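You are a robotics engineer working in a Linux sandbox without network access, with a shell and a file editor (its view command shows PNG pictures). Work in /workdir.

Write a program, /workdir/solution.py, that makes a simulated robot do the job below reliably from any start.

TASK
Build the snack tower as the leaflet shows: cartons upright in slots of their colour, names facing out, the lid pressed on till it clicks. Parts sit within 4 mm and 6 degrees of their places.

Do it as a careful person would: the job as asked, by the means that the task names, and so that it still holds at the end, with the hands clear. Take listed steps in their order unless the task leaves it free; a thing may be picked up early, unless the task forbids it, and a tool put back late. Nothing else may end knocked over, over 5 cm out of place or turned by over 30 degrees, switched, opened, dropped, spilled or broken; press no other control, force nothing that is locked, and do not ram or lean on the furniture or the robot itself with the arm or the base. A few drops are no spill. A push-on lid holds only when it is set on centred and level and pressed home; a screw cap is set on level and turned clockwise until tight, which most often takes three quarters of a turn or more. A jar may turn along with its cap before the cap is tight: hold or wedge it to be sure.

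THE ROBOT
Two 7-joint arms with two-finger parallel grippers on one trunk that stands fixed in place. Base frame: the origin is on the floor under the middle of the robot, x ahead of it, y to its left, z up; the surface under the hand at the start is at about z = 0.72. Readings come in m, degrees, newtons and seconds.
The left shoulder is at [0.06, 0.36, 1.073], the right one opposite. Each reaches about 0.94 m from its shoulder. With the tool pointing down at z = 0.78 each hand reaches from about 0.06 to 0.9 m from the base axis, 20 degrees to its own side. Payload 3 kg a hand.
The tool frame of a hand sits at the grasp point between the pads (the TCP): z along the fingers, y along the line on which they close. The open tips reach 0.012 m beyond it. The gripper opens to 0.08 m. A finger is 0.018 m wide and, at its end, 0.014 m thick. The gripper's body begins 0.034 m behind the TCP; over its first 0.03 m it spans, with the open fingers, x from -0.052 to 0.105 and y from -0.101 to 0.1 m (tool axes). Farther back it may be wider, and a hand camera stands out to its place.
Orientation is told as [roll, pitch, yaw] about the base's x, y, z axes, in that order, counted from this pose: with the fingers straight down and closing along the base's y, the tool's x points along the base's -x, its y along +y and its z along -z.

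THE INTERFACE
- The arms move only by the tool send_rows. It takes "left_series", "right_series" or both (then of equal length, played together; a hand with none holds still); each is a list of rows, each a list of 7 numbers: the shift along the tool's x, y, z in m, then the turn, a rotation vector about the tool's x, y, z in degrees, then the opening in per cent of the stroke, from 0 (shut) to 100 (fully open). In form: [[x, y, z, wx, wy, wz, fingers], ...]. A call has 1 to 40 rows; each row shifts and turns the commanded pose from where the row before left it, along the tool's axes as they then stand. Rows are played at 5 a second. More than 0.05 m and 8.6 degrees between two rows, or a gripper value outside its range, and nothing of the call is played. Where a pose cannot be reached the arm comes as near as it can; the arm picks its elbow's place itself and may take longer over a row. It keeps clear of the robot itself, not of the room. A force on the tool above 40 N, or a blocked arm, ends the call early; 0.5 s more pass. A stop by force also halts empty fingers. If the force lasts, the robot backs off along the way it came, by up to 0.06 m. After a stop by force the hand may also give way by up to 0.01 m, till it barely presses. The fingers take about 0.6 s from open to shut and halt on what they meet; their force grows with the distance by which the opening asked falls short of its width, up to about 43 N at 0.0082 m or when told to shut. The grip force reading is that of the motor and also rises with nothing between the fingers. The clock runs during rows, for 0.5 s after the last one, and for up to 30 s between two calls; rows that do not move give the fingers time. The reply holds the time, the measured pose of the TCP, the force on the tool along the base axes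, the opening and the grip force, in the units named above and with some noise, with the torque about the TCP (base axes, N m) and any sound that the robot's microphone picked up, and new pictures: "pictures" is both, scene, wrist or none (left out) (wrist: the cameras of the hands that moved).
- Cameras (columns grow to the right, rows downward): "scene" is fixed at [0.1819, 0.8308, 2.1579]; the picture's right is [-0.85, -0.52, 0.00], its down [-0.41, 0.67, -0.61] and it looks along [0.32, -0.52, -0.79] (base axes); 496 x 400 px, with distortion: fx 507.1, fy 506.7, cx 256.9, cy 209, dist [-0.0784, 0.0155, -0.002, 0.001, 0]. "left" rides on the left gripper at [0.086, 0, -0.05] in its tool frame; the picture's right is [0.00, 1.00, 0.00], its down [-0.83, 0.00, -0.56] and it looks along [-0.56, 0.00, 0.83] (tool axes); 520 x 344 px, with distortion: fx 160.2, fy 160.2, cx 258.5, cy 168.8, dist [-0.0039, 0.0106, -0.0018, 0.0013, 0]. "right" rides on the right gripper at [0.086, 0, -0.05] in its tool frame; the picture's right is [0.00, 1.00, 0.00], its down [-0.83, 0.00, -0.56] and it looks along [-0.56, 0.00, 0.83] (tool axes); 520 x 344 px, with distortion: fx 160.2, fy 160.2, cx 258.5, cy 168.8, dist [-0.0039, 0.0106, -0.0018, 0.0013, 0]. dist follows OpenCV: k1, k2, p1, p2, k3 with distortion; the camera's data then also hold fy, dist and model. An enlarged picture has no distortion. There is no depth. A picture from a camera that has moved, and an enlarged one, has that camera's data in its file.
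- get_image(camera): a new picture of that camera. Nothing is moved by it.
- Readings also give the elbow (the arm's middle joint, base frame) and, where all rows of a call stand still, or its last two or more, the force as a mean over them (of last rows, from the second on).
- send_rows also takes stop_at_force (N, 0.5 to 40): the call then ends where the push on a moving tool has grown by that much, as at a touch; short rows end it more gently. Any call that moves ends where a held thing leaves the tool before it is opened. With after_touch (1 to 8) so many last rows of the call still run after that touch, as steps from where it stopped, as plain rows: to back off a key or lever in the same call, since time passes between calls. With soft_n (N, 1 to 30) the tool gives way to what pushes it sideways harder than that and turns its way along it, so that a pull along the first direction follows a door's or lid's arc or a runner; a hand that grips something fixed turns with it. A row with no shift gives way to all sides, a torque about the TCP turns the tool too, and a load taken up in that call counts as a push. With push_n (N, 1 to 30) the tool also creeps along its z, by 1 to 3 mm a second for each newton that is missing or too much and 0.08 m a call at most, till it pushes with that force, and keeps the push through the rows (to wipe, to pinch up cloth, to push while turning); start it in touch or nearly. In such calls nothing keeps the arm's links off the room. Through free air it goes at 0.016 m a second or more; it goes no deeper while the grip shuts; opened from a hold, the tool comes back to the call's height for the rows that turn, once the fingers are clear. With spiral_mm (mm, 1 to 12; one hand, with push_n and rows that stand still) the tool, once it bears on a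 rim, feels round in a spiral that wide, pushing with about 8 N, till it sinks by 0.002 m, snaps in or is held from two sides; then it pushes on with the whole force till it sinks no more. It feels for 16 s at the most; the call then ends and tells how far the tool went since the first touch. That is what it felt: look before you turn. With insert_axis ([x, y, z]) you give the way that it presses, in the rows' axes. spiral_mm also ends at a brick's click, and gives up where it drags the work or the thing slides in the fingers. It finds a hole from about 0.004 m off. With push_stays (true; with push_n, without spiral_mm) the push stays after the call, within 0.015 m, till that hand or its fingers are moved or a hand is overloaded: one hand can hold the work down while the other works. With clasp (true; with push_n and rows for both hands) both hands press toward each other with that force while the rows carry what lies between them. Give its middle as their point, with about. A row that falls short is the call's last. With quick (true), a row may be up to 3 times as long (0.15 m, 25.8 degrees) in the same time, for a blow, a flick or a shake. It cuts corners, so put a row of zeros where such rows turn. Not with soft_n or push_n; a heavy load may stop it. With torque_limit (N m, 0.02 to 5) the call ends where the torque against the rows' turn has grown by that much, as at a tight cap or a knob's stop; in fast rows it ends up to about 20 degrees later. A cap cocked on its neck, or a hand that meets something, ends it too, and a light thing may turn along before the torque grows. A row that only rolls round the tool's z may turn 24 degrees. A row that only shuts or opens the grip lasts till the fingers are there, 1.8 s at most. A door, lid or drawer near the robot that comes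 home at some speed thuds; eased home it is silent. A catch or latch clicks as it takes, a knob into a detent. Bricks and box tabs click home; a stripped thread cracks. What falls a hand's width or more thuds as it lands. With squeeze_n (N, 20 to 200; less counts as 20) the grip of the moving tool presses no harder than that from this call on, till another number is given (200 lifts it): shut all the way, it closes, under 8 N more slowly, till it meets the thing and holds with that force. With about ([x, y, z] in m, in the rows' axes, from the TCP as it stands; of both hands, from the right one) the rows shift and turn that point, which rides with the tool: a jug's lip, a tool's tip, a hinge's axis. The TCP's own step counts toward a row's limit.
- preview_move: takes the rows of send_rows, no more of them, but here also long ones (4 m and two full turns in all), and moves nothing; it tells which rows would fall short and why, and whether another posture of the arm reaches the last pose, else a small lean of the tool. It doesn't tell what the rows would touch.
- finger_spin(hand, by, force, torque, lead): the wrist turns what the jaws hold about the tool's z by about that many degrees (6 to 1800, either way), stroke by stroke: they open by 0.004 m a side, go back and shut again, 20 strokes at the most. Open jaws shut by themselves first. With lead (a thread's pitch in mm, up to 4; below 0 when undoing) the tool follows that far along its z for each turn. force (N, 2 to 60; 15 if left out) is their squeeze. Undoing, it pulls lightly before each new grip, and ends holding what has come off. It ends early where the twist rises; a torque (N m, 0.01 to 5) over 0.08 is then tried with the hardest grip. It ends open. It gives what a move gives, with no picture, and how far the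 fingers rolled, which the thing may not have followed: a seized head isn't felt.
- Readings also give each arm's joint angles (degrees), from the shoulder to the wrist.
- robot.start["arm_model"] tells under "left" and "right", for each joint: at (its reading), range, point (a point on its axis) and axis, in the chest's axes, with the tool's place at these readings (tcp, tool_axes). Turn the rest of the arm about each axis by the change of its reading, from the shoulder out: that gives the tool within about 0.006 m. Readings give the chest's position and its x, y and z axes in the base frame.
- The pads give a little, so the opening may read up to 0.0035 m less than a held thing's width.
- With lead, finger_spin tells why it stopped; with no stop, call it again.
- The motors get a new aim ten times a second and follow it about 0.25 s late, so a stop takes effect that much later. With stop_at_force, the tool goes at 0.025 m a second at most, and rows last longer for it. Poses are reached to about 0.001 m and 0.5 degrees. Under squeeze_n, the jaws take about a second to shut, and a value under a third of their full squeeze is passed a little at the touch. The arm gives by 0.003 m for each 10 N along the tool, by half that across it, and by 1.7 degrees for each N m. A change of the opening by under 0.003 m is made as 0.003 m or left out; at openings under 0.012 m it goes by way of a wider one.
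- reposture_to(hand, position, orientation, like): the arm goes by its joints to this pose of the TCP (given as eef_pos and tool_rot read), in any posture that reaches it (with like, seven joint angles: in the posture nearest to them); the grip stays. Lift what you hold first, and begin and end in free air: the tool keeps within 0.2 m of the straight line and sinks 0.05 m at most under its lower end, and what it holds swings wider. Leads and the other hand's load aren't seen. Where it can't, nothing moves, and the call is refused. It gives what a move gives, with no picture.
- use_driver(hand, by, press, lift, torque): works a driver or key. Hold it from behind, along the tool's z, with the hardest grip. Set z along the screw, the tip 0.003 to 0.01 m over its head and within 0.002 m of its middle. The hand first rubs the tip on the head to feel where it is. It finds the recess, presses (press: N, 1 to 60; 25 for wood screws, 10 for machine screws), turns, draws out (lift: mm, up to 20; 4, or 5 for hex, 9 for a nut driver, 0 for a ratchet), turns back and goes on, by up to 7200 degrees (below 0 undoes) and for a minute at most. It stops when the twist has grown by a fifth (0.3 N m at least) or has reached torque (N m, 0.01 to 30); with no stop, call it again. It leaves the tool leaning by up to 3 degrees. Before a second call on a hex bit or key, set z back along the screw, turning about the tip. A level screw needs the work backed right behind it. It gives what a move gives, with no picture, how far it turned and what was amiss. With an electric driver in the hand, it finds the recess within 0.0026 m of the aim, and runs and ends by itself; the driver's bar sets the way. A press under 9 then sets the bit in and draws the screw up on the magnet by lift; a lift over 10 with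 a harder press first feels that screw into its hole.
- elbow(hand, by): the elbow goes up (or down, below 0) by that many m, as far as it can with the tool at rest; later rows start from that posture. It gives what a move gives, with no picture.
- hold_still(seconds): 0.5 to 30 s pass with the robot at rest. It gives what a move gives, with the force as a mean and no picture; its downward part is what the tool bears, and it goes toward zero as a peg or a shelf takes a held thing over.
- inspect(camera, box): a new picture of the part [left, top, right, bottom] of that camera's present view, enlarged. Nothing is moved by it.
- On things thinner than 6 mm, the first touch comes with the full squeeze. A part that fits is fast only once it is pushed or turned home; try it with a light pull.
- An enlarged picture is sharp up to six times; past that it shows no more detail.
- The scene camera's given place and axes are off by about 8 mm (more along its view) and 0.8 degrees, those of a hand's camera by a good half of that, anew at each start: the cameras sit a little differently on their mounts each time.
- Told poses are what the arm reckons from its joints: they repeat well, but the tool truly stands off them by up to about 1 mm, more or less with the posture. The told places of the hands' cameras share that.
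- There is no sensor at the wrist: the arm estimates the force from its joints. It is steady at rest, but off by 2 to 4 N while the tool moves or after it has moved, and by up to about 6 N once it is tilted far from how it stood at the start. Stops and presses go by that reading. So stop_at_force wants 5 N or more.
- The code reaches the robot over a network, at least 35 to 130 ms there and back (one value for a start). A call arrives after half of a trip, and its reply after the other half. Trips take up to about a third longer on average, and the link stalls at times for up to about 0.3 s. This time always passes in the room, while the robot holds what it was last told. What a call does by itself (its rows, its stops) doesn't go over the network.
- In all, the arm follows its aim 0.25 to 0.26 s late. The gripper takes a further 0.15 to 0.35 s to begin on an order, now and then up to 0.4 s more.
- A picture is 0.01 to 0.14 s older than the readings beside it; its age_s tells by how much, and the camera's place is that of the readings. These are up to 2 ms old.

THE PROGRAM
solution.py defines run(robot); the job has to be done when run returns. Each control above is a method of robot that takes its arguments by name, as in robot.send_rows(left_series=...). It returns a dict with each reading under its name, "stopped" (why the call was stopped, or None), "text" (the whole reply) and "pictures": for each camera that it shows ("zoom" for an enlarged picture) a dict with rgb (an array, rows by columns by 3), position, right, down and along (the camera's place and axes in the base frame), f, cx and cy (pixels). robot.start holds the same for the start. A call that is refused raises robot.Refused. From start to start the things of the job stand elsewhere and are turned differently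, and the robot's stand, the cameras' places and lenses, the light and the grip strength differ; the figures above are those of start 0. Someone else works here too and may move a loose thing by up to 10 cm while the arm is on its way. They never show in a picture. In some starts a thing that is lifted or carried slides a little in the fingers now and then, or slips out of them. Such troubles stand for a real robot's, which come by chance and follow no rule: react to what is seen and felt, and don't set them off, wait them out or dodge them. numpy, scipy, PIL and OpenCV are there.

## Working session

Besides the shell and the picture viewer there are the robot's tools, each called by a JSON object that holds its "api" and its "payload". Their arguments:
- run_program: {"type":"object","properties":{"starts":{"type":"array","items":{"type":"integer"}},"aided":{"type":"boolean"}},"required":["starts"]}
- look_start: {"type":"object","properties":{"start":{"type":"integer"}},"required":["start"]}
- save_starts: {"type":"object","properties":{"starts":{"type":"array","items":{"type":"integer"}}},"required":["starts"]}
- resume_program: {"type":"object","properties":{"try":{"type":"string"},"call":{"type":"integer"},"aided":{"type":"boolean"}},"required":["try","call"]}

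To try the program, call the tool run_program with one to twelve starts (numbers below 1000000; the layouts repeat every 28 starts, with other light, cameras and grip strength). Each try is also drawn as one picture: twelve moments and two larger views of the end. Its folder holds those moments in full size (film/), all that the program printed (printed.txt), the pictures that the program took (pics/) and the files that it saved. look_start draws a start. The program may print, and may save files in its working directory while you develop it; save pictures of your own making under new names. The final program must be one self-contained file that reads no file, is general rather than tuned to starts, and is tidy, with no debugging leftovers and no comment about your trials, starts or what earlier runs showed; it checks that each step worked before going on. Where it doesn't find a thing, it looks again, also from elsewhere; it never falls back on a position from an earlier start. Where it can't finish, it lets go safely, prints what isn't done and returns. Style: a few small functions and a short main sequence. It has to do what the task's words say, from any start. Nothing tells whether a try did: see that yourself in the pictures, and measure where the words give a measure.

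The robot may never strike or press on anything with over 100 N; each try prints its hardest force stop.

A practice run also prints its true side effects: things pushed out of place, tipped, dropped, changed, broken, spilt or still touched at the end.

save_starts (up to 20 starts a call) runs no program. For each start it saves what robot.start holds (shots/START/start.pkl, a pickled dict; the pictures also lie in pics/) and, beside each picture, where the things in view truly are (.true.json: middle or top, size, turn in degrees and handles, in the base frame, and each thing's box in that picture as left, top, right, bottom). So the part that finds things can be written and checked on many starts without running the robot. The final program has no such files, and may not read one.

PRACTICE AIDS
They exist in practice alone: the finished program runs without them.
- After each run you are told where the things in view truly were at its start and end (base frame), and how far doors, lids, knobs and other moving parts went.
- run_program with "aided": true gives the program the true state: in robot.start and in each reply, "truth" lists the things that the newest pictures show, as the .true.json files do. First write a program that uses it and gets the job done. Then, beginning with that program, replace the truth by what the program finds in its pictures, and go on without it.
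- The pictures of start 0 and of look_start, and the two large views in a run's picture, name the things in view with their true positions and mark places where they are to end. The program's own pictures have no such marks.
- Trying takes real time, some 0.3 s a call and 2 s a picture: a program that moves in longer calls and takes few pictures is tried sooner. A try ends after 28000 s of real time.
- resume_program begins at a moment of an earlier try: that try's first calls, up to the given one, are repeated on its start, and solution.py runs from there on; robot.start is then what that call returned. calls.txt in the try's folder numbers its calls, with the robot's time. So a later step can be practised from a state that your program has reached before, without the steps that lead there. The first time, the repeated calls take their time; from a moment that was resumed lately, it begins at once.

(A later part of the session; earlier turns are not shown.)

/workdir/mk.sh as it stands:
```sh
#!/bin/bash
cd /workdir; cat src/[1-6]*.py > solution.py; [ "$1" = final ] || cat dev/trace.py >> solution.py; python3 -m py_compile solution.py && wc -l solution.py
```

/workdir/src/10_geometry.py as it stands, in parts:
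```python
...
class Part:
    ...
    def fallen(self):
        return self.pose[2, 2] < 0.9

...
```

```bash
cd /workdir && ./mk.sh && cd dev && cat lv.py | head -60 && cat t_stress.py && (OMP_NUM_THREADS=1 timeout 550 python3 r15.py "STEEP" > r15a.txt 2>&1 & OMP_NUM_THREADS=1 timeout 550 python3 r15.py "OLD" > r15b.txt 2>&1; wait); cat r15a.txt r15b.txt; cd ..; cp final_v11.py solution.py
```

```text
1713 solution.py
# load logged views
from common import *
def logged(run):
    D=pickle.load(open(f'/workdir/runs/{run}/log.pkl','rb'))
    arms={n:FakeArm(n) for n in SIDES}
    for n in arms: arms[n].mount=D['mount'][n];arms[n].grey=D['grey'][n]
    V=[]
    for v in D['views']:
        t=v['told'];rgb=cv2.imdecode(v['rgb'],1)
        pic=dict(rgb=rgb,f=v['focal'],cx=v['middle'][0],cy=v['middle'][1],position=t[:3,3],right=t[:3,0],down=t[:3,1],along=t[:3,2])
        w=View(arms[v['arm']],pic,v['tool'],v['gap']);w.tool=v['tool'];w.gap=v['gap'];w.truth=v['truth'];w.call=v['call']
        w.parts=[]
        for k,p,s in v['parts']:
            q=Part(k,p);q.seat=s;w.parts.append(q)
        V.append(w)
    return V
if __name__=='__main__':
    V=logged(sys.argv[1]);sc=float(sys.argv[2]);ims=[]
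    for i in sys.argv[3:]:
        v=V[int(i)];im=overlay(v,v.parts,sc);cv2.putText(im,i,(5,20),0,.7,(255,0,0),2);ims.append(im)
    n=1 if len(ims)==1 else 2
    while len(ims)%n: ims.append(ims[0]*0)
    cv2.imwrite('/workdir/o.png',np.vstack([np.hstack(ims[i:i+n]) for i in range(0,len(ims),n)]))
from common import *
import os
W=pickle.load(open('/workdir/dev/worlds28.pkl','rb'))
def say(m):
    t=np.degrees(np.arccos(min(1,-m.grip.hold[2,2])))
    return '%s%s%s:%s%.0f/%.1f'%(m.part.kind[0],'>' if m.seat is not None else '-ASIDE',m.seat if m.seat is not None else '','l' if m.grip.side>0 else 'r',t,m.cost)
def shove(sc,rng,kinds):
    for _ in range(50):
        L=sc.loose(kinds)
        if not L: return ''
        p=L[rng.integers(len(L))];a=rng.uniform(0,6.283);d=rng.uniform(.03,.1)
        q=frame(d*np.cos(a),d*np.sin(a))@p.pose@frame(yaw=rng.uniform(-20,20))
        rim=apply(q,outline(Part(p.kind,q))[0][:,0])
        if distance(rim,solids_of(sc.parts,p)).min()>.006 and cv2.pointPolygonTest(sc.ground,tuple(q[:2,3]),True)>-.05:
            p.pose=q;return 'SHOVE-%s'%p.kind[0]
    return ''
def save(sc,name): pickle.dump(([(p.kind,p.pose,p.seat) for p in sc.parts],sc.ground),open('/workdir/dev/fails/%s.pkl'%name,'wb'))
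def restore(name):
    L,g=pickle.load(open('/workdir/dev/fails/%s.pkl'%name,'rb'));P=[]
    for k,p,s in L: q=Part(k,p);q.seat=s;q.read=True;P.append(q)
    sc=Scene(P);sc.ground=g;return sc
def go(sc,name,rng=None,when=(),keep=True):
    o=[];n=0
    for k in STEPS:
        for i in range(14):
            if not sc.open_seats(k): break
            if n in when: o.append(shove(sc,rng,ORDER[1:-1]))
            n+=1
            m=sc.rescue(k) or sc.next_move(k)
            if m.cost==np.inf or i==13:
                if keep: save(sc,name)
                return o+['FAIL','LOOP' if i==13 else 'NOWAY',k]
            m.part.pose,m.part.seat=m.end if m.seat is None or k=='topper' else sc.open_seats(k)[m.seat],m.seat
            if m.seat is None or m.cost>5: o.append(say(m))
    return o
def sim(seed,shoves):
    rng=np.random.default_rng(seed);parts=[Part(k,p@frame(*rng.normal(0,.0007,2),0,rng.normal(0,.5))) for k,p in W[seed%28]]
    for p in parts: p.read=True
    sc=Scene(parts);o=[];tier=sc.one('large tier');m,hit=sc.tier_move()
    if m.part:
        o.append('DRAG%s%.0f'%(((m.end-tier.pose)[:2,3]*1000).round(),wrap(yaw_of(m.end)-yaw_of(tier.pose))))
        for p in hit:
            a=sc.aside(p,None,m.end,tier.solids())
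            if a.cost==np.inf: return o+['FAIL hit']
            p.pose=a.end;o.append(say(a))
        tier.pose=m.end@frame(*rng.normal(0,.001,2),0,rng.normal(0,1))
    return o+go(sc,str(seed),rng,set(rng.integers(0,12,shoves)))
if __name__=='__main__':
    os.makedirs('/workdir/dev/fails',exist_ok=True)
    for seed in eval(sys.argv[1]):
        t=time.time();print(seed,seed%28,*sim(seed,int(sys.argv[2])),'(%.0fs)'%(time.time()-t),flush=True)
073_start1 green z0.761 tilt 35 97s err 1 tilt 35/35 share 0.92 ok
073_start4 yellow z0.763 tilt 27 109s err 1 tilt 27/27 share 0.95 ok
073_start4 green z0.769 tilt 46 96s err 1 tilt 47/46 share 0.92 ok
073_start10 yellow z0.769 tilt 45 76s err 0 tilt 44/45 share 0.85 ok
073_start10 green z0.770 tilt 38 81s err 2 tilt 39/38 share 0.87 ok
073_start13 green z0.762 tilt 31 84s err 2 tilt 44/45 share 0.90 ok
067_start23 yellow z0.768 tilt 41 101s err 0 tilt 41/41 share 0.92 ok
022_start0 column z0.738 tilt 90 83s err 1 tilt 90/90 share 0.88 ok
022_start0 green z0.753 tilt 53 73s err 1 tilt 52/53 share 0.88 ok
022_start0 purple z0.739 tilt 90 77s err 1 tilt 90/90 share 0.91 ok
022_start12 column z0.760 tilt 90 104s err 0 tilt 90/90 share 0.91 ok
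022_start12 yellow z0.739 tilt 90 84s err 2 tilt 89/90 share 0.91 ok
```

```bash
cd /workdir && ps aux --sort=-%cpu | head -8; nproc; uptime; sed -n 140,188p src/20_vision.py; diff -r src_v11 src | head -250
```

```text
USER       PID %CPU %MEM    VSZ   RSS TTY      STAT START   TIME COMMAND
root       458  0.4  0.0      0     0 ?        I    05:30   1:49 [kdamond.0]
root         1  0.4  0.3  65760 13504 ?        S<Ll 05:30   1:41 /process_api --firecracker-init --addr 0.0.0.0:2024 --max-ws-buffer-size 32768 --block-local-connections --log-vsock-port 5002 --control-vsock-port 5001 --listen-vsock-port 2024 --tcp-readiness-only --auth-required
root        43  0.0  0.0      0     0 ?        SN   05:30   0:08 [khugepaged]
root      7639  0.0  0.0      0     0 ?        I    10:39   0:00 [kworker/1:2-cgroup_pidlist_destroy]
root        15  0.0  0.0      0     0 ?        I    05:30   0:02 [rcu_preempt]
2
 11:40:42 up  6:10,  0 users,  load average: 2.03, 2.03, 1.85
    score = score * np.exp(-0.5 * (steps[1:-1] / scope[:, None]) ** 2)
    best = np.arange(len(samples)), score.argmax(1)
    return normal, np.where(score[best] > 0.003, shift[best], 99)


def fit(views, part, others, slack=ON_TABLE, scope=0.003, pivot=None, arms=(), give=0.0):
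    """Moves the part about the pivot, and these arms' cameras, till its outline lies on the pictures' edges.

    The part may be squeezed by about `give` a side along the pivot's y.
    Returns the share of the outline that was found; NaN where too little of it is in view.
    """
    pivot = frame(*part.pose[:3, 3]) if pivot is None else pivot
    offset, mounts = inv(pivot) @ part.pose, [arm.mount for arm in arms]
    slack = np.concatenate([slack] + [MOUNT] * len(arms) + [[give]])
    change, share = np.zeros(len(slack)), 0
    for scope in np.r_[np.geomspace(scope, 0.0005, 7), 0.0004]:
        rows, misses, scales = [], [], []
        for view in views:
            to_camera = inv(view.camera()) @ part.pose
            samples, white = outline(part, inv(to_camera)[:3, 3])
            seen = view.shows(apply(part.pose, samples[:, 0]), others + part.solids())
            if seen.any():
                samples = samples[seen]
                local, lever = apply(to_camera, samples[:, 0]), apply(offset, samples[:, 0])
                pixels = np.maximum(max(scope, give) * view.focal / local[:, 2], 0.8)
                normal, miss = nearest_edges(view, apply(part.pose, samples), white[seen], pixels)
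                pull = np.c_[normal, -dot(normal, local[:, :2]) / local[:, 2:]] * view.focal / local[:, 2:]
                own = pull @ (to_camera @ inv(offset))[:3, :3]
                rows.append(np.hstack([own, np.cross(lever, own)] + [
                    np.c_[-pull, np.cross(pull, local)] * (arm is view.arm) for arm in arms
                ] + [own[:, 1:2] * lever[:, 1:2] / abs(lever[:, 1]).max()]))
                misses.append(miss)
                scales.append(pixels)
        if sum(map(len, rows)) < 15:
            return np.nan
        rows, miss, scale = np.vstack(rows) * slack, np.concatenate(misses), np.concatenate(scales)
        step = np.zeros(len(slack))
        for _ in range(5):
            weighted = rows.T * (miss < 99) / (1.2 * scale ** 2 + 4 * (miss - rows @ step) ** 2)
            step = np.linalg.solve(weighted @ rows + np.eye(len(slack)), weighted @ miss - change)
        change[:-1] += step[:-1]
        share = np.mean(abs(miss - rows @ step) < 1.5 * scale)
        moves = [nudge(move) for move in (change * slack)[:-1].reshape(-1, 6)]
        part.pose = pivot @ moves[0] @ offset
        for arm, mount, move in zip(arms, mounts, moves[1:]):
            arm.mount = mount @ move
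    return share


diff -r src_v11/10_geometry.py src/10_geometry.py
15c15
< from scipy.ndimage import gaussian_filter1d
---
> from scipy.ndimage import gaussian_filter1d, map_coordinates
64a65,71
> def above(poses, height):
>     """Tool poses raised as straight as can be without the fingers sweeping sideways."""
>     poses = np.array(poses)
>     poses[..., :3, 3] += height * unit(UP - poses[..., 2:3, 1] * poses[..., :3, 1])
>     return poses
> 
> 
139c146
<     "small tier": (0.062, dict.fromkeys(range(0, 360, 15), 0.026), 30),
---
>     "small tier": (0.062, dict.fromkeys(range(0, 360, 15), 0.026), 50),
diff -r src_v11/25_find.py src/25_find.py
26a27
> BOX_LEANS = (0, 0), (15, 0), (35, 0), (10, 30), (10, -30)  # slopes along a fallen box and across it
63,64c64,65
< def candidates(views, kind, count, known, yaws, marks):
<     """The likeliest places of things with these marks, away from the known solids, with their scores."""
---
> def candidates(views, kind, count, known, yaws, marks, region=True):
>     """The likeliest places in the region of things with these marks, away from the known solids, with their scores."""
69c70
<     best = scores.max(0) * (distance(AREA + 0.015 * UP, known) > 0.007)
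---
>     best = scores.max(0) * region * (distance(AREA + 0.015 * UP, known) > 0.007)
113c114
< def find(views, kind, count, known, least=0.52):
---
> def find(views, kind, count, known, least=0.52, region=True):
116c117
<     for part, score in candidates(views, kind, count + 2, known, *MARKS[kind][1:]):
---
>     for part, score in candidates(views, kind, count + 2, known, *MARKS[kind][1:], region):
133,136c134,139
< def laid(kind, place, turn, top, lean=0):
<     """The pose of a part that lies, or leans, with its middle over the place."""
<     middle = SHAPES[kind][0][3] / 2
<     return place @ frame(z=top / 2 + middle * np.sin(np.radians(lean)), roll=90 - lean) @ frame(z=-middle, yaw=turn)
---
> def laid(kind, place, turn, lean=0):
>     """The pose of a part that lies, or leans, on the table with its middle over the place."""
>     width, depth, _, height = SHAPES[kind][0]
>     tilt = frame(roll=90 - lean) @ frame(yaw=turn)
>     return place @ raised(tilt, abs(tilt[2, :3]) @ [width, depth or width, height] / 2) @ frame(z=-height / 2)
> 
137a141,147
> def settled(box):
>     """The pose in which a fallen box comes to lie once nothing props it up."""
>     half = np.array(SHAPES[box.kind][0][:2]) / 2
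>     face = np.argmax(abs(box.pose[2, :2]) / half)
>     normal = box.pose[:3, face] * np.sign(box.pose[2, face])
>     level = unit(np.cross(normal, UP)) * np.arccos(min(normal[2], 1))
>     return nudge(np.r_[box.pose[:2, 3], TABLE + half[face], level]) @ frame(*-box.pose[:3, 3]) @ box.pose
139,141c149,151
< def find_fallen(views, kind, known, ground):
<     """A list of the one lying or leaning box of a kind, on or near the ground, that the views bear out best."""
<     best, found = 0.72, []
---
> 
> def lying_poses(views, kind, known, region):
>     """Rough poses of a box that lies flat, or nearly so, where the views show colour close over the table."""
144,150c154,188
<         spots = [spot.pose for spot, score in candidates(views, kind, 6, known, range(0, 180, 10), marks)
<                  if score > 0.05 and cv2.pointPolygonTest(ground, tuple(spot.pose[:2, 3]), True) > -0.12]
<         for spot, lean, yaw in product(spots[:3], (0, 15, 35), (-10, 0, 10, 170, 180, 190)):
<             part, slack = Part(kind, laid(kind, spot @ frame(yaw=yaw), turn, top, lean)), TUMBLED if lean else ON_TABLE
<             if fit(views, part, known, slack, 0.01, raised(spot, top)) > 0.75 * best:
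<                 if (share := match(views, part, known, slack) - 0.05 * (lean > 0)) > best:
<                     best, found = share, [part]
---
>         spots = [spot.pose for spot, score in candidates(views, kind, 3, known, range(0, 180, 10), marks, region)
>                  if score > 0.05]
>         for spot, (lean, roll), yaw in product(spots, BOX_LEANS, (-10, 0, 10, 170, 180, 190)):
>             yield laid(kind, spot @ frame(yaw=yaw), turn + roll, lean)
> 
> 
> def propped_poses(views, kind, known, region):
>     """Rough poses of a steeply leaning box: those that best fill the space where the views agree on its colour."""
>     width, depth, _, height = SHAPES[kind][0]
>     filled = np.stack([votes(views, colour_of(kind), 3 * CELL * level, known) for level in range(13)], -1)
>     slants = np.array([laid(kind, frame(yaw=yaw), turn, lean)
>                        for yaw, turn, lean in product(range(0, 360, 15), range(0, 180, 30), range(20, 81, 10))])
>     faces = np.array(list(product(np.linspace(-0.5, 0.5, 4), (-0.5, 0.5), np.linspace(-0.5, 0.5, 6))))
>     shells = np.array([apply(slants, faces * (np.array([width, depth, height]) + more) + height / 2 * UP)
>                        for more in (-0.006, 0.016)])
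>     marks = [(colour_of(kind), level * height, patch(0.7 * width, None)) for level in (0.4, 0.55)]
>     for spot, _ in candidates(views, kind, 3, known, [0], marks, region):
>         places = np.array([spot.pose @ frame(x, y) for x, y in product(np.arange(-5, 6) * 0.005, repeat=2)])
>         scores = np.array([[1, -0.5] @ map_coordinates(
>             filled, np.moveaxis((shells + place[:3, 3] - AREA[0, 0]) / [CELL, CELL, 3 * CELL], -1, 0), order=1
>         ).mean(-1) for place in places])
>         yield from (places[scores.argmax(0)] @ slants)[np.argsort(-scores.max(0))[:12]]
> 
> 
> def find_fallen(views, kind, known, region, least):
>     """A list of the one lying or leaning box of a kind that the views bear out best."""
>     best, found, middle = least, [], frame(z=SHAPES[kind][0][3] / 2)
>     for pose in [*lying_poses(views, kind, known, region), *propped_poses(views, kind, known, region)]:
>         part, leans = Part(kind, pose), pose[2, 2] > 0.1
>         slack = TUMBLED if leans else ON_TABLE
>         if fit(views, part, known, slack, 0.01, frame(*(pose @ middle)[:3, 3])) > 0.75 * best:
>             share = match(views, part, known, slack) - 0.05 * leans
>             lowest, centre = apply(part.pose, outline(part)[0])[..., 2].min(), (part.pose @ middle)[:3, 3]
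>             if share > best and part.pose[2, 2] < 0.99 and lowest > TABLE - 0.004 and distance(centre, known) > 0:
>                 best, found = share, [part]
154c192
< def find_fallen_topper(views, known):
---
> def find_fallen_topper(views, known, region):
158c196
<     spots = [spot.pose for spot, score in candidates(views, "topper", 2, known, [0], marks) if score > 0.1]
---
>     spots = [spot.pose for spot, score in candidates(views, "topper", 2, known, [0], marks, region) if score > 0.1]
167c205
< def complete(views, parts, least=0.52):
---
> def complete(views, parts, least=0.52, region=True):
172c210
<             found = find(views, kind, lacking, solids_of(parts), least)
---
>             found = find(views, kind, lacking, solids_of(parts), least, region)
195a234
> BARCODE = (1, (0.17, 0.40, 0.57, 0.65), (0.17, 0.40, 0.72, 0.81), 0.0)  # all that shows well on purple's pale back
218a258,260
>         if part.kind == "purple":
>             bars = [contrasts(views, Part(part.kind, pose), solids, *BARCODE) for pose in (part.pose, part.pose @ flip)]
>             evidence += np.maximum(bars, 0).sum(1) @ [3, -3]
diff -r src_v11/30_reach.py src/30_reach.py
92c92
<             gap[free] = np.minimum(gap[free], clearance(sides[free], raised(poses[free], height), balls, solids, 0.014))
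---
>             gap[free] = np.minimum(gap[free], clearance(sides[free], above(poses[free], height), balls, solids, 0.014))
diff -r src_v11/50_plan.py src/50_plan.py
4c4
< FRAIL = 0.045  # across this much a carton may crack at a second squeeze
---
> FRAIL = 0.045  # gripped across this much, a carton is easily crushed
5a6
> HAND_ROOM = (0.24, None, 0, 1)  # the space to keep free around a place where the hand will work
21c22
<     return grip_table([(frame(z=height, yaw=turn, pitch=tilt) @ DOWN, width, (tilt / 22) ** 2)
---
>     return grip_table([(frame(z=height, yaw=turn, pitch=tilt) @ DOWN, width, (tilt / 22) ** 2 + 1.5 * (width > FRAIL))
59c60
<     """Ways to hold the shut fingertips just over a lying box."""
---
>     """Ways to hold the shut fingertips just over a fallen box once it lies flat."""
61c62
<     spots = apply(part.pose, np.outer((0.016, height / 2, height - 0.016), UP))
---
>     spots = apply(settled(part), np.outer((0.016, height / 2, height - 0.016), UP))
116a118,121
>     def within(self, points):
>         """How far the points lie within the ground that the parts stood on at first."""
>         return np.apply_along_axis(lambda point: cv2.pointPolygonTest(self.ground, tuple(point[:2]), True), -1, points)
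> 
157c162
<         cells = cells[[cv2.pointPolygonTest(self.ground, tuple(cell[:2]), True) > -0.01 for cell in cells]]
---
>         cells = cells[self.within(cells) > -0.01]
169c174
<         ends = self.free_places(part, [(base, (0.24, None, 0, 1)), *keep_clear], SHAPES[part.kind][0][0] / 2)
---
>         ends = self.free_places(part, [(base, HAND_ROOM), *keep_clear], SHAPES[part.kind][0][0] / 2)
179c184
<         places = self.free_places(part, [], 0.045 if part.kind in BOXES else CARD)
---
>         places = self.free_places(part, [] if part.read else part.solids(), 0.045 if part.kind in BOXES else CARD)
181,182c186,187
<         ends = [laid(part.kind, place, turn + flip, top) for place in places
<                 for turn, _, top in rests(part.kind) for flip in (0, 180)]
---
>         ends = [laid(part.kind, place, turn + flip) for place in places
>                 for turn, _, _ in rests(part.kind) for flip in (0, 180)]
191c196
<         if abs(part.pose[2, 2]) > 0.1:
---
>         if abs(part.pose[2, 2]) > 0.3:
195c200
<         easiest, moves = np.argsort(start)[:40], []
---
>         easiest, flat, moves = np.argsort(start)[:40], inv(part.pose) @ settled(part), []
198,200c203,205
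<             gaps = distance(apply(path, rim), solids_of(self.parts, part)).min(1)
<             inside = [cv2.pointPolygonTest(self.ground, tuple(pose[:2, 3]), True) for pose in path]
<             free = (gaps >= min(gaps[0], 0.004)) & (np.array(inside) >= min(inside[0], -0.03))
---
>             gaps = distance(apply(path @ flat, rim), solids_of(self.parts, part)).min(1)
>             inside = self.within(path[:, :3, 3])
>             free = (gaps >= min(gaps[0], 0.004)) & (inside >= min(inside[0], -0.03))
203c208
<             costs += efforts(grips_for(part), path, PICK_PLAY, solids).min(1, keepdims=True)
---
>             costs += efforts(grips_for(part), path @ flat, PICK_PLAY, solids).min(1, keepdims=True)
211c216,217
<         costs = np.array([efforts(grips_for(part), [pose], play, self.solids(part, *near) + extra)[0]
---
>         ways = grips_for(part)
>         costs = np.array([efforts(ways, [pose], play, self.solids(part, *near) + extra)[0]
214c220
<         room = [(upright(pose @ frame(z=0.04), TABLE), (0.24, None, 0, 1))]
---
>         room = [(upright(pose @ frame(z=0.04), TABLE), HAND_ROOM)]
220c226,229
<         return move._replace(cost=move.cost + DETOUR)
---
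>         if move.part and part.fallen():  # the hand leans far out over a fallen part
>             room.append((upright(pose @ ways.hold[way] @ frame(z=-0.12), TABLE), HAND_ROOM))
>             move = self.aside(move.part, keep_clear=room)
>         return move._replace(cost=move.cost + max(costs[0, way], DETOUR))
diff -r src_v11/60_job.py src/60_job.py
83c83
<     def update(self, views):
---
>     def update(self, views, least=0.72):
93c93,94
<         for kind in complete(views, parts, SURE):
---
>         region = scene.within(AREA) > -0.14
>         for kind in complete(views, parts, SURE, region):
95c96
<                 parts += find_fallen(views, kind, solids_of(parts), scene.ground)
---
>                 parts += find_fallen(views, kind, solids_of(parts), region, least)
97,98c98,99
<                 parts += find_fallen_topper(views, solids_of(parts))
<         missing = complete(views, parts)
---
>                 parts += find_fallen_topper(views, solids_of(parts), region)
>         missing = complete(views, parts, region=region)
111c112
<             self.missing = self.update(views)
---
>             self.missing = self.update(views, 0.65) if shift == SHIFTS[-1] else self.update(views)
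186,187c187,188
<     def reach_for(self, move):
<         """Comes over the part, measures it once more and goes down around it."""
---
>     def come_over(self, move):
>         """Brings the hand over the part, and measures it once more."""
190c191
<         hover = raised(part.pose @ move.grip.hold, HOVER)
---
>         hover = above(part.pose @ move.grip.hold, HOVER)
195,199c196,204
```

```bash
cd /workdir && sed -i 's/return self.pose\[2, 2\] < 0.9$/return self.pose[2, 2] < 0.985/' src/10_geometry.py && sed -i 's/part.pose\[2, 2\] < 0.99 and/part.fallen() and/' src/25_find.py && grep -n "0.985\|part.fallen() and lowest" src/*.py && ./mk.sh && cd dev && (OMP_NUM_THREADS=1 timeout 560 python3 t_stress.py "range(0,14)" 0 > s12a.txt 2>&1 & OMP_NUM_THREADS=1 timeout 560 python3 t_stress.py "range(14,28)" 0 > s12b.txt 2>&1; wait); cat s12a.txt s12b.txt; echo; cat /tmp/v11dev/s11.txt
```

```text
src/10_geometry.py:161:        return self.pose[2, 2] < 0.985
src/25_find.py:187:            if share > best and part.fallen() and lowest > TABLE - 0.004 and distance(centre, known) > 0:
1713 solution.py
0 0 DRAG[-45. -20.]-20 g-ASIDE:l30/3.8 p-ASIDE:r0/1.1 (13s)
1 1 DRAG[-75.  20.]-40 p-ASIDE:r5/3.8 p-ASIDE:r20/52.3 (14s)
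2 2 p-ASIDE:r25/10.1 (3s)
3 3 g-ASIDE:l30/4.0 p-ASIDE:r10/2.9 (4s)
4 4 p-ASIDE:r25/4.7 (5s)
5 5 p-ASIDE:l10/1.0 p-ASIDE:r25/4.8 (10s)
6 6 DRAG[-30. -40.]0 p-ASIDE:r10/1.5 (6s)
7 7 (5s)
8 8 DRAG[-45.   0.]0 p-ASIDE:r0/0.8 p-ASIDE:r35/5.3 (11s)
9 9 DRAG[-75.   0.]0 c-ASIDE:r0/0.0 p-ASIDE:r10/5.8 (16s)
10 10 p-ASIDE:r10/1.4 (3s)
11 11 DRAG[-30.   0.]0 p-ASIDE:l10/1.0 (8s)
12 12 (3s)
13 13 p-ASIDE:l10/0.9 (4s)
14 14 y-ASIDE:l40/5.1 p-ASIDE:r0/2.9 (6s)
15 15 DRAG[-15. -20.]-20 p-ASIDE:r25/4.9 (8s)
16 16 p-ASIDE:r0/5.2 (6s)
17 17 y-ASIDE:l20/2.5 (5s)
18 18 DRAG[-30.  20.]-40 p-ASIDE:r0/2.3 p-ASIDE:r30/4.6 (12s)
19 19 p-ASIDE:r20/4.0 (2s)
20 20 (1s)
21 21 DRAG[-60.   0.]0 (8s)
22 22 (4s)
23 23 DRAG[-30.   0.]-40 g-ASIDE:l10/2.7 p-ASIDE:r40/6.3 (10s)
24 24 p-ASIDE:r0/2.3 (3s)
25 25 p-ASIDE:r0/55.6 (4s)
26 26 DRAG[-30.  20.]0 (6s)
27 27 DRAG[-60.   0.]0 y-ASIDE:l35/4.0 (13s)

0 0 DRAG[-45. -20.]-20 g-ASIDE:l30/3.0 p-ASIDE:r0/1.1 (8s)
1 1 DRAG[-75.  20.]-40 p-ASIDE:r5/3.8 p-ASIDE:r20/52.3 (11s)
2 2 p-ASIDE:r25/10.1 (2s)
3 3 g-ASIDE:l30/3.1 p-ASIDE:r10/2.9 (3s)
4 4 p-ASIDE:r25/4.7 (4s)
5 5 p-ASIDE:l10/1.0 p-ASIDE:r25/4.8 (6s)
6 6 DRAG[-30. -40.]0 p-ASIDE:r10/1.5 (4s)
7 7 (3s)
8 8 DRAG[-45.   0.]0 p-ASIDE:r0/0.8 p-ASIDE:r35/5.3 (8s)
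9 9 DRAG[-75.   0.]0 c-ASIDE:r0/0.0 p-ASIDE:r10/5.8 (12s)
10 10 p-ASIDE:r10/1.4 (2s)
11 11 DRAG[-30.   0.]0 p-ASIDE:l10/1.0 (7s)
12 12 (3s)
13 13 p-ASIDE:l10/0.9 (3s)
14 14 y-ASIDE:l40/5.1 p-ASIDE:r0/2.9 (4s)
15 15 DRAG[-15. -20.]-20 p-ASIDE:r25/4.9 (6s)
16 16 p-ASIDE:r0/5.2 (4s)
17 17 y-ASIDE:l20/1.0 (3s)
18 18 DRAG[-30.  20.]-40 p-ASIDE:r0/2.3 p-ASIDE:r30/4.6 (9s)
19 19 p-ASIDE:r20/4.0 (2s)
20 20 (1s)
21 21 DRAG[-60.   0.]0 (7s)
22 22 (4s)
23 23 DRAG[-30.   0.]-40 g-ASIDE:l10/1.8 p-ASIDE:r40/6.3 (9s)
24 24 p-ASIDE:r0/2.3 (2s)
25 25 p-ASIDE:r0/55.6 (2s)
26 26 DRAG[-30.  20.]0 (5s)
27 27 DRAG[-60.   0.]0 y-ASIDE:l35/4.0 (8s)
```

```bash
cd /workdir && for d in runs/074_*; do echo $d; cut -c1-220 $d/printed.txt; done; python3 dev/mklean.py 1
```

```text
runs/074_start10
yellow lies [([0.582, -0.046, 0.769], 43)] [array([-42.,  -0.,  48.])]
  again: the yellow is not where it was
  stood up, moves 1
green lies [([0.556, -0.046, 0.764], 24)] [array([ -0., -22.,  68.])]
  stood up, moves 0
green lies [([0.542, 0.032, 0.76], 37), ([0.556, -0.046, 0.764], 24)] [array([ 0., 35., 55.]), array([ -0., -22.,  68.])]
  stood up, moves 1
[('green ', [0.556, -0.046, 0.764], 24)]
real 459s cpu 91s views 57
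runs/074_start13
green lies [([0.792, 0.165, 0.753], 55)] [array([ 2., 55., 35.])]
  again: stopped in row 23 (left hand): the held thing left the tool; the commanded pose is now the measured one
  stood up, moves 2
green lies [([0.776, 0.153, 0.763], 27)] [array([-1., 28., 62.])]
  stood up, moves 1
staging: stopped in row 4 (left hand): the held thing left the tool; the commanded pose is now the measured one
[]
real 695s cpu 292s views 51
runs/074_start17
green lies [([0.683, 0.05, 0.77], 41)] [array([-39.,  -0.,  51.])]
  stood up, moves 1
green lies [([0.678, 0.042, 0.77], 39)] [array([39.,  0., 51.])]
  stood up, moves 1
purple lies [([0.636, 0.12, 0.759], 39)] [array([-36.,  -0.,  54.])]
  stood up, moves 1
[]
real 494s cpu 93s views 52
runs/074_start22
purple lies [([0.577, 0.207, 0.755], 23)] [array([  0., -20.,  70.])]
  stood up, moves 0
green lies [([0.54, 0.148, 0.769], 43)] [array([40.,  0., 50.]), array([  0., -20.,  70.])]
  stood up, moves 1
green lies [([0.522, 0.168, 0.763], 28)] [array([ 0., 26., 64.]), array([  0., -20.,  70.])]
  stood up, moves 0
[('green ', [0.522, 0.168, 0.763], 28), ('purple', [0.577, 0.207, 0.755], 22)]
real 350s cpu 56s views 44
runs/074_start4
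yellow lies [([0.516, 0.027, 0.764], 20)] [array([ -0., -18.,  72.])]
  stood up, moves 0
green lies [([0.548, -0.048, 0.768], 47)] [array([ -0., -18.,  72.]), array([-43.,  -0.,  47.])]
  stood up, moves 1
purple lies [([0.555, -0.027, 0.752], 36)] [array([ -0., -18.,  72.]), array([ 0., 33., 57.])]
  stood up, moves 1
[('yellow', [0.517, 0.027, 0.764], 21)]
real 394s cpu 60s views 49
runs/074_start7
green lies [([0.496, -0.042, 0.764], 22)] [array([ 0., 21., 68.])]
  stood up, moves 0
purple lies [([0.568, -0.017, 0.757], 49)] [array([ 0., 21., 68.]), array([-46.,  -0.,  44.])]
  again: the hand met something on its way to the purple
  again: the purple is not where it was
  stood up, moves 2
yellow lies [([0.566, -0.008, 0.761], 35)] [array([ 0., 31., 59.]), array([ 0., 21., 68.])]
  again: the yellow is not where it was
  stood up, moves 2
[('green ', [0.496, -0.042, 0.764], 22)]
real 791s cpu 293s views 79
1713 solution.py
```

{"api": "run_program", "payload": {"starts": [4,7,10,22], "aided": true}}

```text
start 4: the program ran to its end; ended at 491 s after 193 calls; force stops 0; side effects: none; picture: runs/075_start4/film.png
truly, at the start (base frame, m): large round tier middle [0.708, -0.036, 0.731], turned -92.0 degrees; yellow wafer carton middle [0.602, 0.165, 0.764], turned 45.0 degrees; green cracker carton middle [0.481, -0.162, 0.764], turned -50.0 degrees; yellow wafer carton middle [0.492, 0.225, 0.764], turned 22.0 degrees; green cracker carton middle [0.587, 0.091, 0.764], turned 175.0 degrees; yellow wafer carton middle [0.478, 0.121, 0.764], turned 83.0 degrees; green cracker carton middle [0.759, 0.113, 0.764], turned 47.0 degrees; gold square column middle [0.561, 0.019, 0.771], turned 69.0 degrees; small round tier middle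 [0.728, -0.294, 0.762], turned -70.0 degrees; purple sweet carton middle [0.487, -0.087, 0.755], turned 100.0 degrees; purple sweet carton middle [0.669, -0.426, 0.755], turned -13.0 degrees; purple sweet carton middle [0.48, -0.325, 0.755], turned -119.0 degrees; purple sweet carton middle [0.614, -0.299, 0.755], turned -76.0 degrees; pink thank-you topper middle [0.576, -0.346, 0.78], turned -90.0 degrees; round lid with gold knob middle [0.578, -0.205, 0.738], turned -91.0 degrees; banknote on a skewer middle [0.552, -0.5, 0.849], turned -90.0 degrees
truly, at the end (base frame, m): large round tier middle [0.708, -0.036, 0.731], turned -92.0 degrees; yellow wafer carton middle [0.676, -0.193, 0.764], turned 150.0 degrees; green cracker carton middle [0.481, -0.162, 0.764], turned -50.0 degrees; yellow wafer carton middle [0.492, 0.225, 0.764], turned 22.0 degrees; green cracker carton middle [0.606, 0.078, 0.764], turned -150.0 degrees; yellow wafer carton middle [0.478, 0.121, 0.764], turned 83.0 degrees; green cracker carton middle [0.759, 0.113, 0.764], turned 47.0 degrees; gold square column middle [0.562, 0.019, 0.772], turned 74.0 degrees; small round tier middle [0.728, -0.294, 0.762], turned -70.0 degrees; purple sweet carton middle [0.558, -0.105, 0.755], turned 60.0 degrees; purple sweet carton middle [0.669, -0.426, 0.755], turned -13.0 degrees; purple sweet carton middle [0.48, -0.325, 0.755], turned -119.0 degrees; purple sweet carton middle [0.614, -0.299, 0.755], turned -76.0 degrees; pink thank-you topper middle [0.576, -0.346, 0.78], turned -90.0 degrees; round lid with gold knob middle [0.578, -0.205, 0.738], turned -91.0 degrees; banknote on a skewer middle [0.492, -0.545, 0.849], turned -90.0 degrees
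yellow lies [([0.516, 0.026, 0.764], 20)] [array([  0., -18.,  72.])]
  stood up, moves 1
green lies [([0.554, -0.05, 0.769], 44)] [array([-41.,   0.,  49.])]
  again: the green is not where it was
  stood up, moves 1
purple lies [([0.519, 0.024, 0.754], 27)] [array([  0., -24.,  66.])]
  stood up, moves 1
[]
real 499s cpu 88s views 58

start 7: the program ran to its end; ended at 655 s after 235 calls; force stops 0; side effects: none; picture: runs/075_start7/film.png
truly, at the start (base frame, m): large round tier middle [0.696, -0.07, 0.731], turned -90.0 degrees; yellow wafer carton middle [0.654, 0.176, 0.764], turned 108.0 degrees; green cracker carton middle [0.606, 0.17, 0.764], turned -89.0 degrees; yellow wafer carton middle [0.517, 0.083, 0.764], turned -135.0 degrees; green cracker carton middle [0.605, 0.061, 0.764], turned 164.0 degrees; yellow wafer carton middle [0.759, 0.167, 0.764], turned -33.0 degrees; green cracker carton middle [0.743, 0.067, 0.764], turned 30.0 degrees; gold square column middle [0.514, -0.001, 0.771], turned -21.0 degrees; small round tier middle [0.76, -0.4, 0.762], turned 95.0 degrees; purple sweet carton middle [0.466, -0.104, 0.755], turned -10.0 degrees; purple sweet carton middle [0.549, -0.095, 0.755], turned -7.0 degrees; purple sweet carton middle [0.475, -0.162, 0.755], turned 105.0 degrees; purple sweet carton middle [0.479, -0.359, 0.755], turned -90.0 degrees; pink thank-you topper middle [0.576, -0.345, 0.78], turned -90.0 degrees; round lid with gold knob middle [0.574, -0.226, 0.738], turned -91.0 degrees; banknote on a skewer middle [0.552, -0.5, 0.849], turned -90.0 degrees
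truly, at the end (base frame, m): large round tier middle [0.696, -0.07, 0.731], turned -90.0 degrees; yellow wafer carton middle [0.673, -0.238, 0.764], turned -177.0 degrees; green cracker carton middle [0.606, 0.17, 0.764], turned -89.0 degrees; yellow wafer carton middle [0.517, 0.083, 0.764], turned -135.0 degrees; green cracker carton middle [0.6, 0.073, 0.764], turned -180.0 degrees; yellow wafer carton middle [0.759, 0.167, 0.764], turned -33.0 degrees; green cracker carton middle [0.743, 0.067, 0.764], turned 30.0 degrees; gold square column middle [0.513, -0.002, 0.772], turned -25.0 degrees; small round tier middle [0.76, -0.4, 0.762], turned 95.0 degrees; purple sweet carton middle [0.75, -0.255, 0.755], turned 0.0 degrees; purple sweet carton middle [0.549, -0.095, 0.755], turned -7.0 degrees; purple sweet carton middle [0.475, -0.162, 0.755], turned 105.0 degrees; purple sweet carton middle [0.479, -0.359, 0.755], turned -90.0 degrees; pink thank-you topper middle [0.576, -0.345, 0.78], turned -90.0 degrees; round lid with gold knob middle [0.574, -0.226, 0.738], turned -91.0 degrees; banknote on a skewer middle [0.492, -0.545, 0.849], turned -90.0 degrees
green lies [([0.496, -0.043, 0.764], 23)] [array([-0., 21., 69.])]
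  stood up, moves 1
purple lies [([0.548, -0.025, 0.754], 27)] [array([ 0., 20., 70.])]
  again: the purple is not where it was
  stood up, moves 2
yellow lies [([0.555, -0.021, 0.763], 27)] [array([  0., -25.,  65.])]
  again: the yellow is not where it was
  stood up, moves 1
[]
real 783s cpu 261s views 70

start 10: the program ran to its end; ended at 832 s after 302 calls; force stops 0; side effects: none; picture: runs/075_start10/film.png
truly, at the start (base frame, m): large round tier middle [0.752, -0.079, 0.731], turned -9.0 degrees; yellow wafer carton middle [0.587, 0.007, 0.764], turned 144.0 degrees; green cracker carton middle [0.722, 0.179, 0.764], turned -90.0 degrees; yellow wafer carton middle [0.791, 0.112, 0.764], turned -163.0 degrees; green cracker carton middle [0.516, -0.212, 0.764], turned -112.0 degrees; yellow wafer carton middle [0.58, 0.139, 0.764], turned -52.0 degrees; green cracker carton middle [0.529, -0.124, 0.764], turned 140.0 degrees; gold square column middle [0.52, -0.018, 0.771], turned 146.0 degrees; small round tier middle [0.773, -0.368, 0.762], turned -16.0 degrees; purple sweet carton middle [0.603, -0.145, 0.755], turned -1.0 degrees; purple sweet carton middle [0.598, -0.087, 0.755], turned 157.0 degrees; purple sweet carton middle [0.507, -0.292, 0.755], turned -131.0 degrees; purple sweet carton middle [0.533, -0.395, 0.755], turned -10.0 degrees; pink thank-you topper middle [0.626, -0.395, 0.78], turned -90.0 degrees; round lid with gold knob middle [0.622, -0.263, 0.738], turned -89.0 degrees; banknote on a skewer middle [0.602, -0.55, 0.849], turned -90.0 degrees
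truly, at the end (base frame, m): large round tier middle [0.752, -0.079, 0.731], turned -9.0 degrees; yellow wafer carton middle [0.735, -0.257, 0.764], turned -90.0 degrees; green cracker carton middle [0.722, 0.179, 0.764], turned -90.0 degrees; yellow wafer carton middle [0.791, 0.112, 0.764], turned -163.0 degrees; green cracker carton middle [0.51, -0.119, 0.764], turned -150.0 degrees; yellow wafer carton middle [0.58, 0.139, 0.764], turned -52.0 degrees; green cracker carton middle [0.69, 0.106, 0.764], turned 0.0 degrees; gold square column middle [0.78, -0.223, 0.772], turned 90.0 degrees; small round tier middle [0.773, -0.368, 0.762], turned -16.0 degrees; purple sweet carton middle [0.603, -0.145, 0.755], turned -1.0 degrees; purple sweet carton middle [0.598, -0.087, 0.755], turned 157.0 degrees; purple sweet carton middle [0.507, -0.292, 0.755], turned -131.0 degrees; purple sweet carton middle [0.533, -0.395, 0.755], turned -10.0 degrees; pink thank-you topper middle [0.626, -0.395, 0.78], turned -90.0 degrees; round lid with gold knob middle [0.622, -0.263, 0.738], turned -89.0 degrees; banknote on a skewer middle [0.542, -0.595, 0.849], turned -90.0 degrees
yellow lies [([0.582, -0.046, 0.769], 44)] [array([-41.,   0.,  49.])]
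  stood up, moves 1
green lies [([0.556, -0.046, 0.764], 25)] [array([  0., -22.,  68.])]
  stood up, moves 1
green lies [([0.575, -0.032, 0.76], 39)] [array([-0., 34., 56.])]
  again: the fingers missed the green
  again: the purple is not where it was
  again: the green is not where it was
  stood up, moves 5
[]
real 978s cpu 310s views 89

start 22: the program ran to its end; ended at 564 s after 201 calls; force stops 0; side effects: none; picture: runs/075_start22/film.png
truly, at the start (base frame, m): large round tier middle [0.696, 0.03, 0.731], turned -90.0 degrees; yellow wafer carton middle [0.47, -0.061, 0.764], turned 114.0 degrees; green cracker carton middle [0.498, 0.153, 0.764], turned 75.0 degrees; yellow wafer carton middle [0.684, 0.171, 0.764], turned 170.0 degrees; green cracker carton middle [0.532, 0.008, 0.764], turned -31.0 degrees; yellow wafer carton middle [0.683, 0.282, 0.764], turned -114.0 degrees; green cracker carton middle [0.435, 0.076, 0.764], turned -65.0 degrees; gold square column middle [0.538, 0.216, 0.771], turned 84.0 degrees; small round tier middle [0.725, -0.238, 0.762], turned -95.0 degrees; purple sweet carton middle [0.455, -0.219, 0.755], turned 153.0 degrees; purple sweet carton middle [0.712, -0.14, 0.755], turned -16.0 degrees; purple sweet carton middle [0.555, 0.071, 0.755], turned -119.0 degrees; purple sweet carton middle [0.459, -0.282, 0.755], turned -71.0 degrees; pink thank-you topper middle [0.576, -0.246, 0.78], turned -90.0 degrees; round lid with gold knob middle [0.575, -0.12, 0.738], turned -90.0 degrees; banknote on a skewer middle [0.552, -0.4, 0.849], turned -90.0 degrees
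truly, at the end (base frame, m): large round tier middle [0.696, 0.03, 0.731], turned -90.0 degrees; yellow wafer carton middle [0.47, -0.061, 0.764], turned 114.0 degrees; green cracker carton middle [0.498, 0.153, 0.764], turned 75.0 degrees; yellow wafer carton middle [0.684, 0.171, 0.764], turned 170.0 degrees; green cracker carton middle [0.532, 0.008, 0.764], turned -31.0 degrees; yellow wafer carton middle [0.683, 0.282, 0.764], turned -114.0 degrees; green cracker carton middle [0.434, 0.059, 0.764], turned 150.0 degrees; gold square column middle [0.538, 0.216, 0.772], turned 84.0 degrees; small round tier middle [0.725, -0.238, 0.762], turned -95.0 degrees; purple sweet carton middle [0.659, -0.136, 0.755], turned -60.0 degrees; purple sweet carton middle [0.712, -0.14, 0.755], turned -16.0 degrees; purple sweet carton middle [0.555, 0.071, 0.755], turned -119.0 degrees; purple sweet carton middle [0.459, -0.282, 0.755], turned -71.0 degrees; pink thank-you topper middle [0.576, -0.246, 0.78], turned -90.0 degrees; round lid with gold knob middle [0.575, -0.12, 0.738], turned -90.0 degrees; banknote on a skewer middle [0.492, -0.445, 0.849], turned -90.0 degrees
purple lies [([0.577, 0.209, 0.755], 22)] [array([ -0., -20.,  70.])]
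  stood up, moves 1
green lies [([0.601, 0.193, 0.77], 40)] [array([36., -0., 54.])]
  stood up, moves 1
green lies [([0.581, 0.208, 0.763], 24)] [array([ 0., 22., 68.])]
  again: the green is not where it was
  stood up, moves 1
[]
real 708s cpu 245s views 62
```

```bash
cd /workdir && ./mk.sh final && awk 'length>120' solution.py | wc -l && cp solution.py final_v12.py && cp -r src src_v12 && python3 -m pyflakes solution.py 2>&1 | head
```

```text
1622 solution.py
0
python3.13: No module named pyflakes
```

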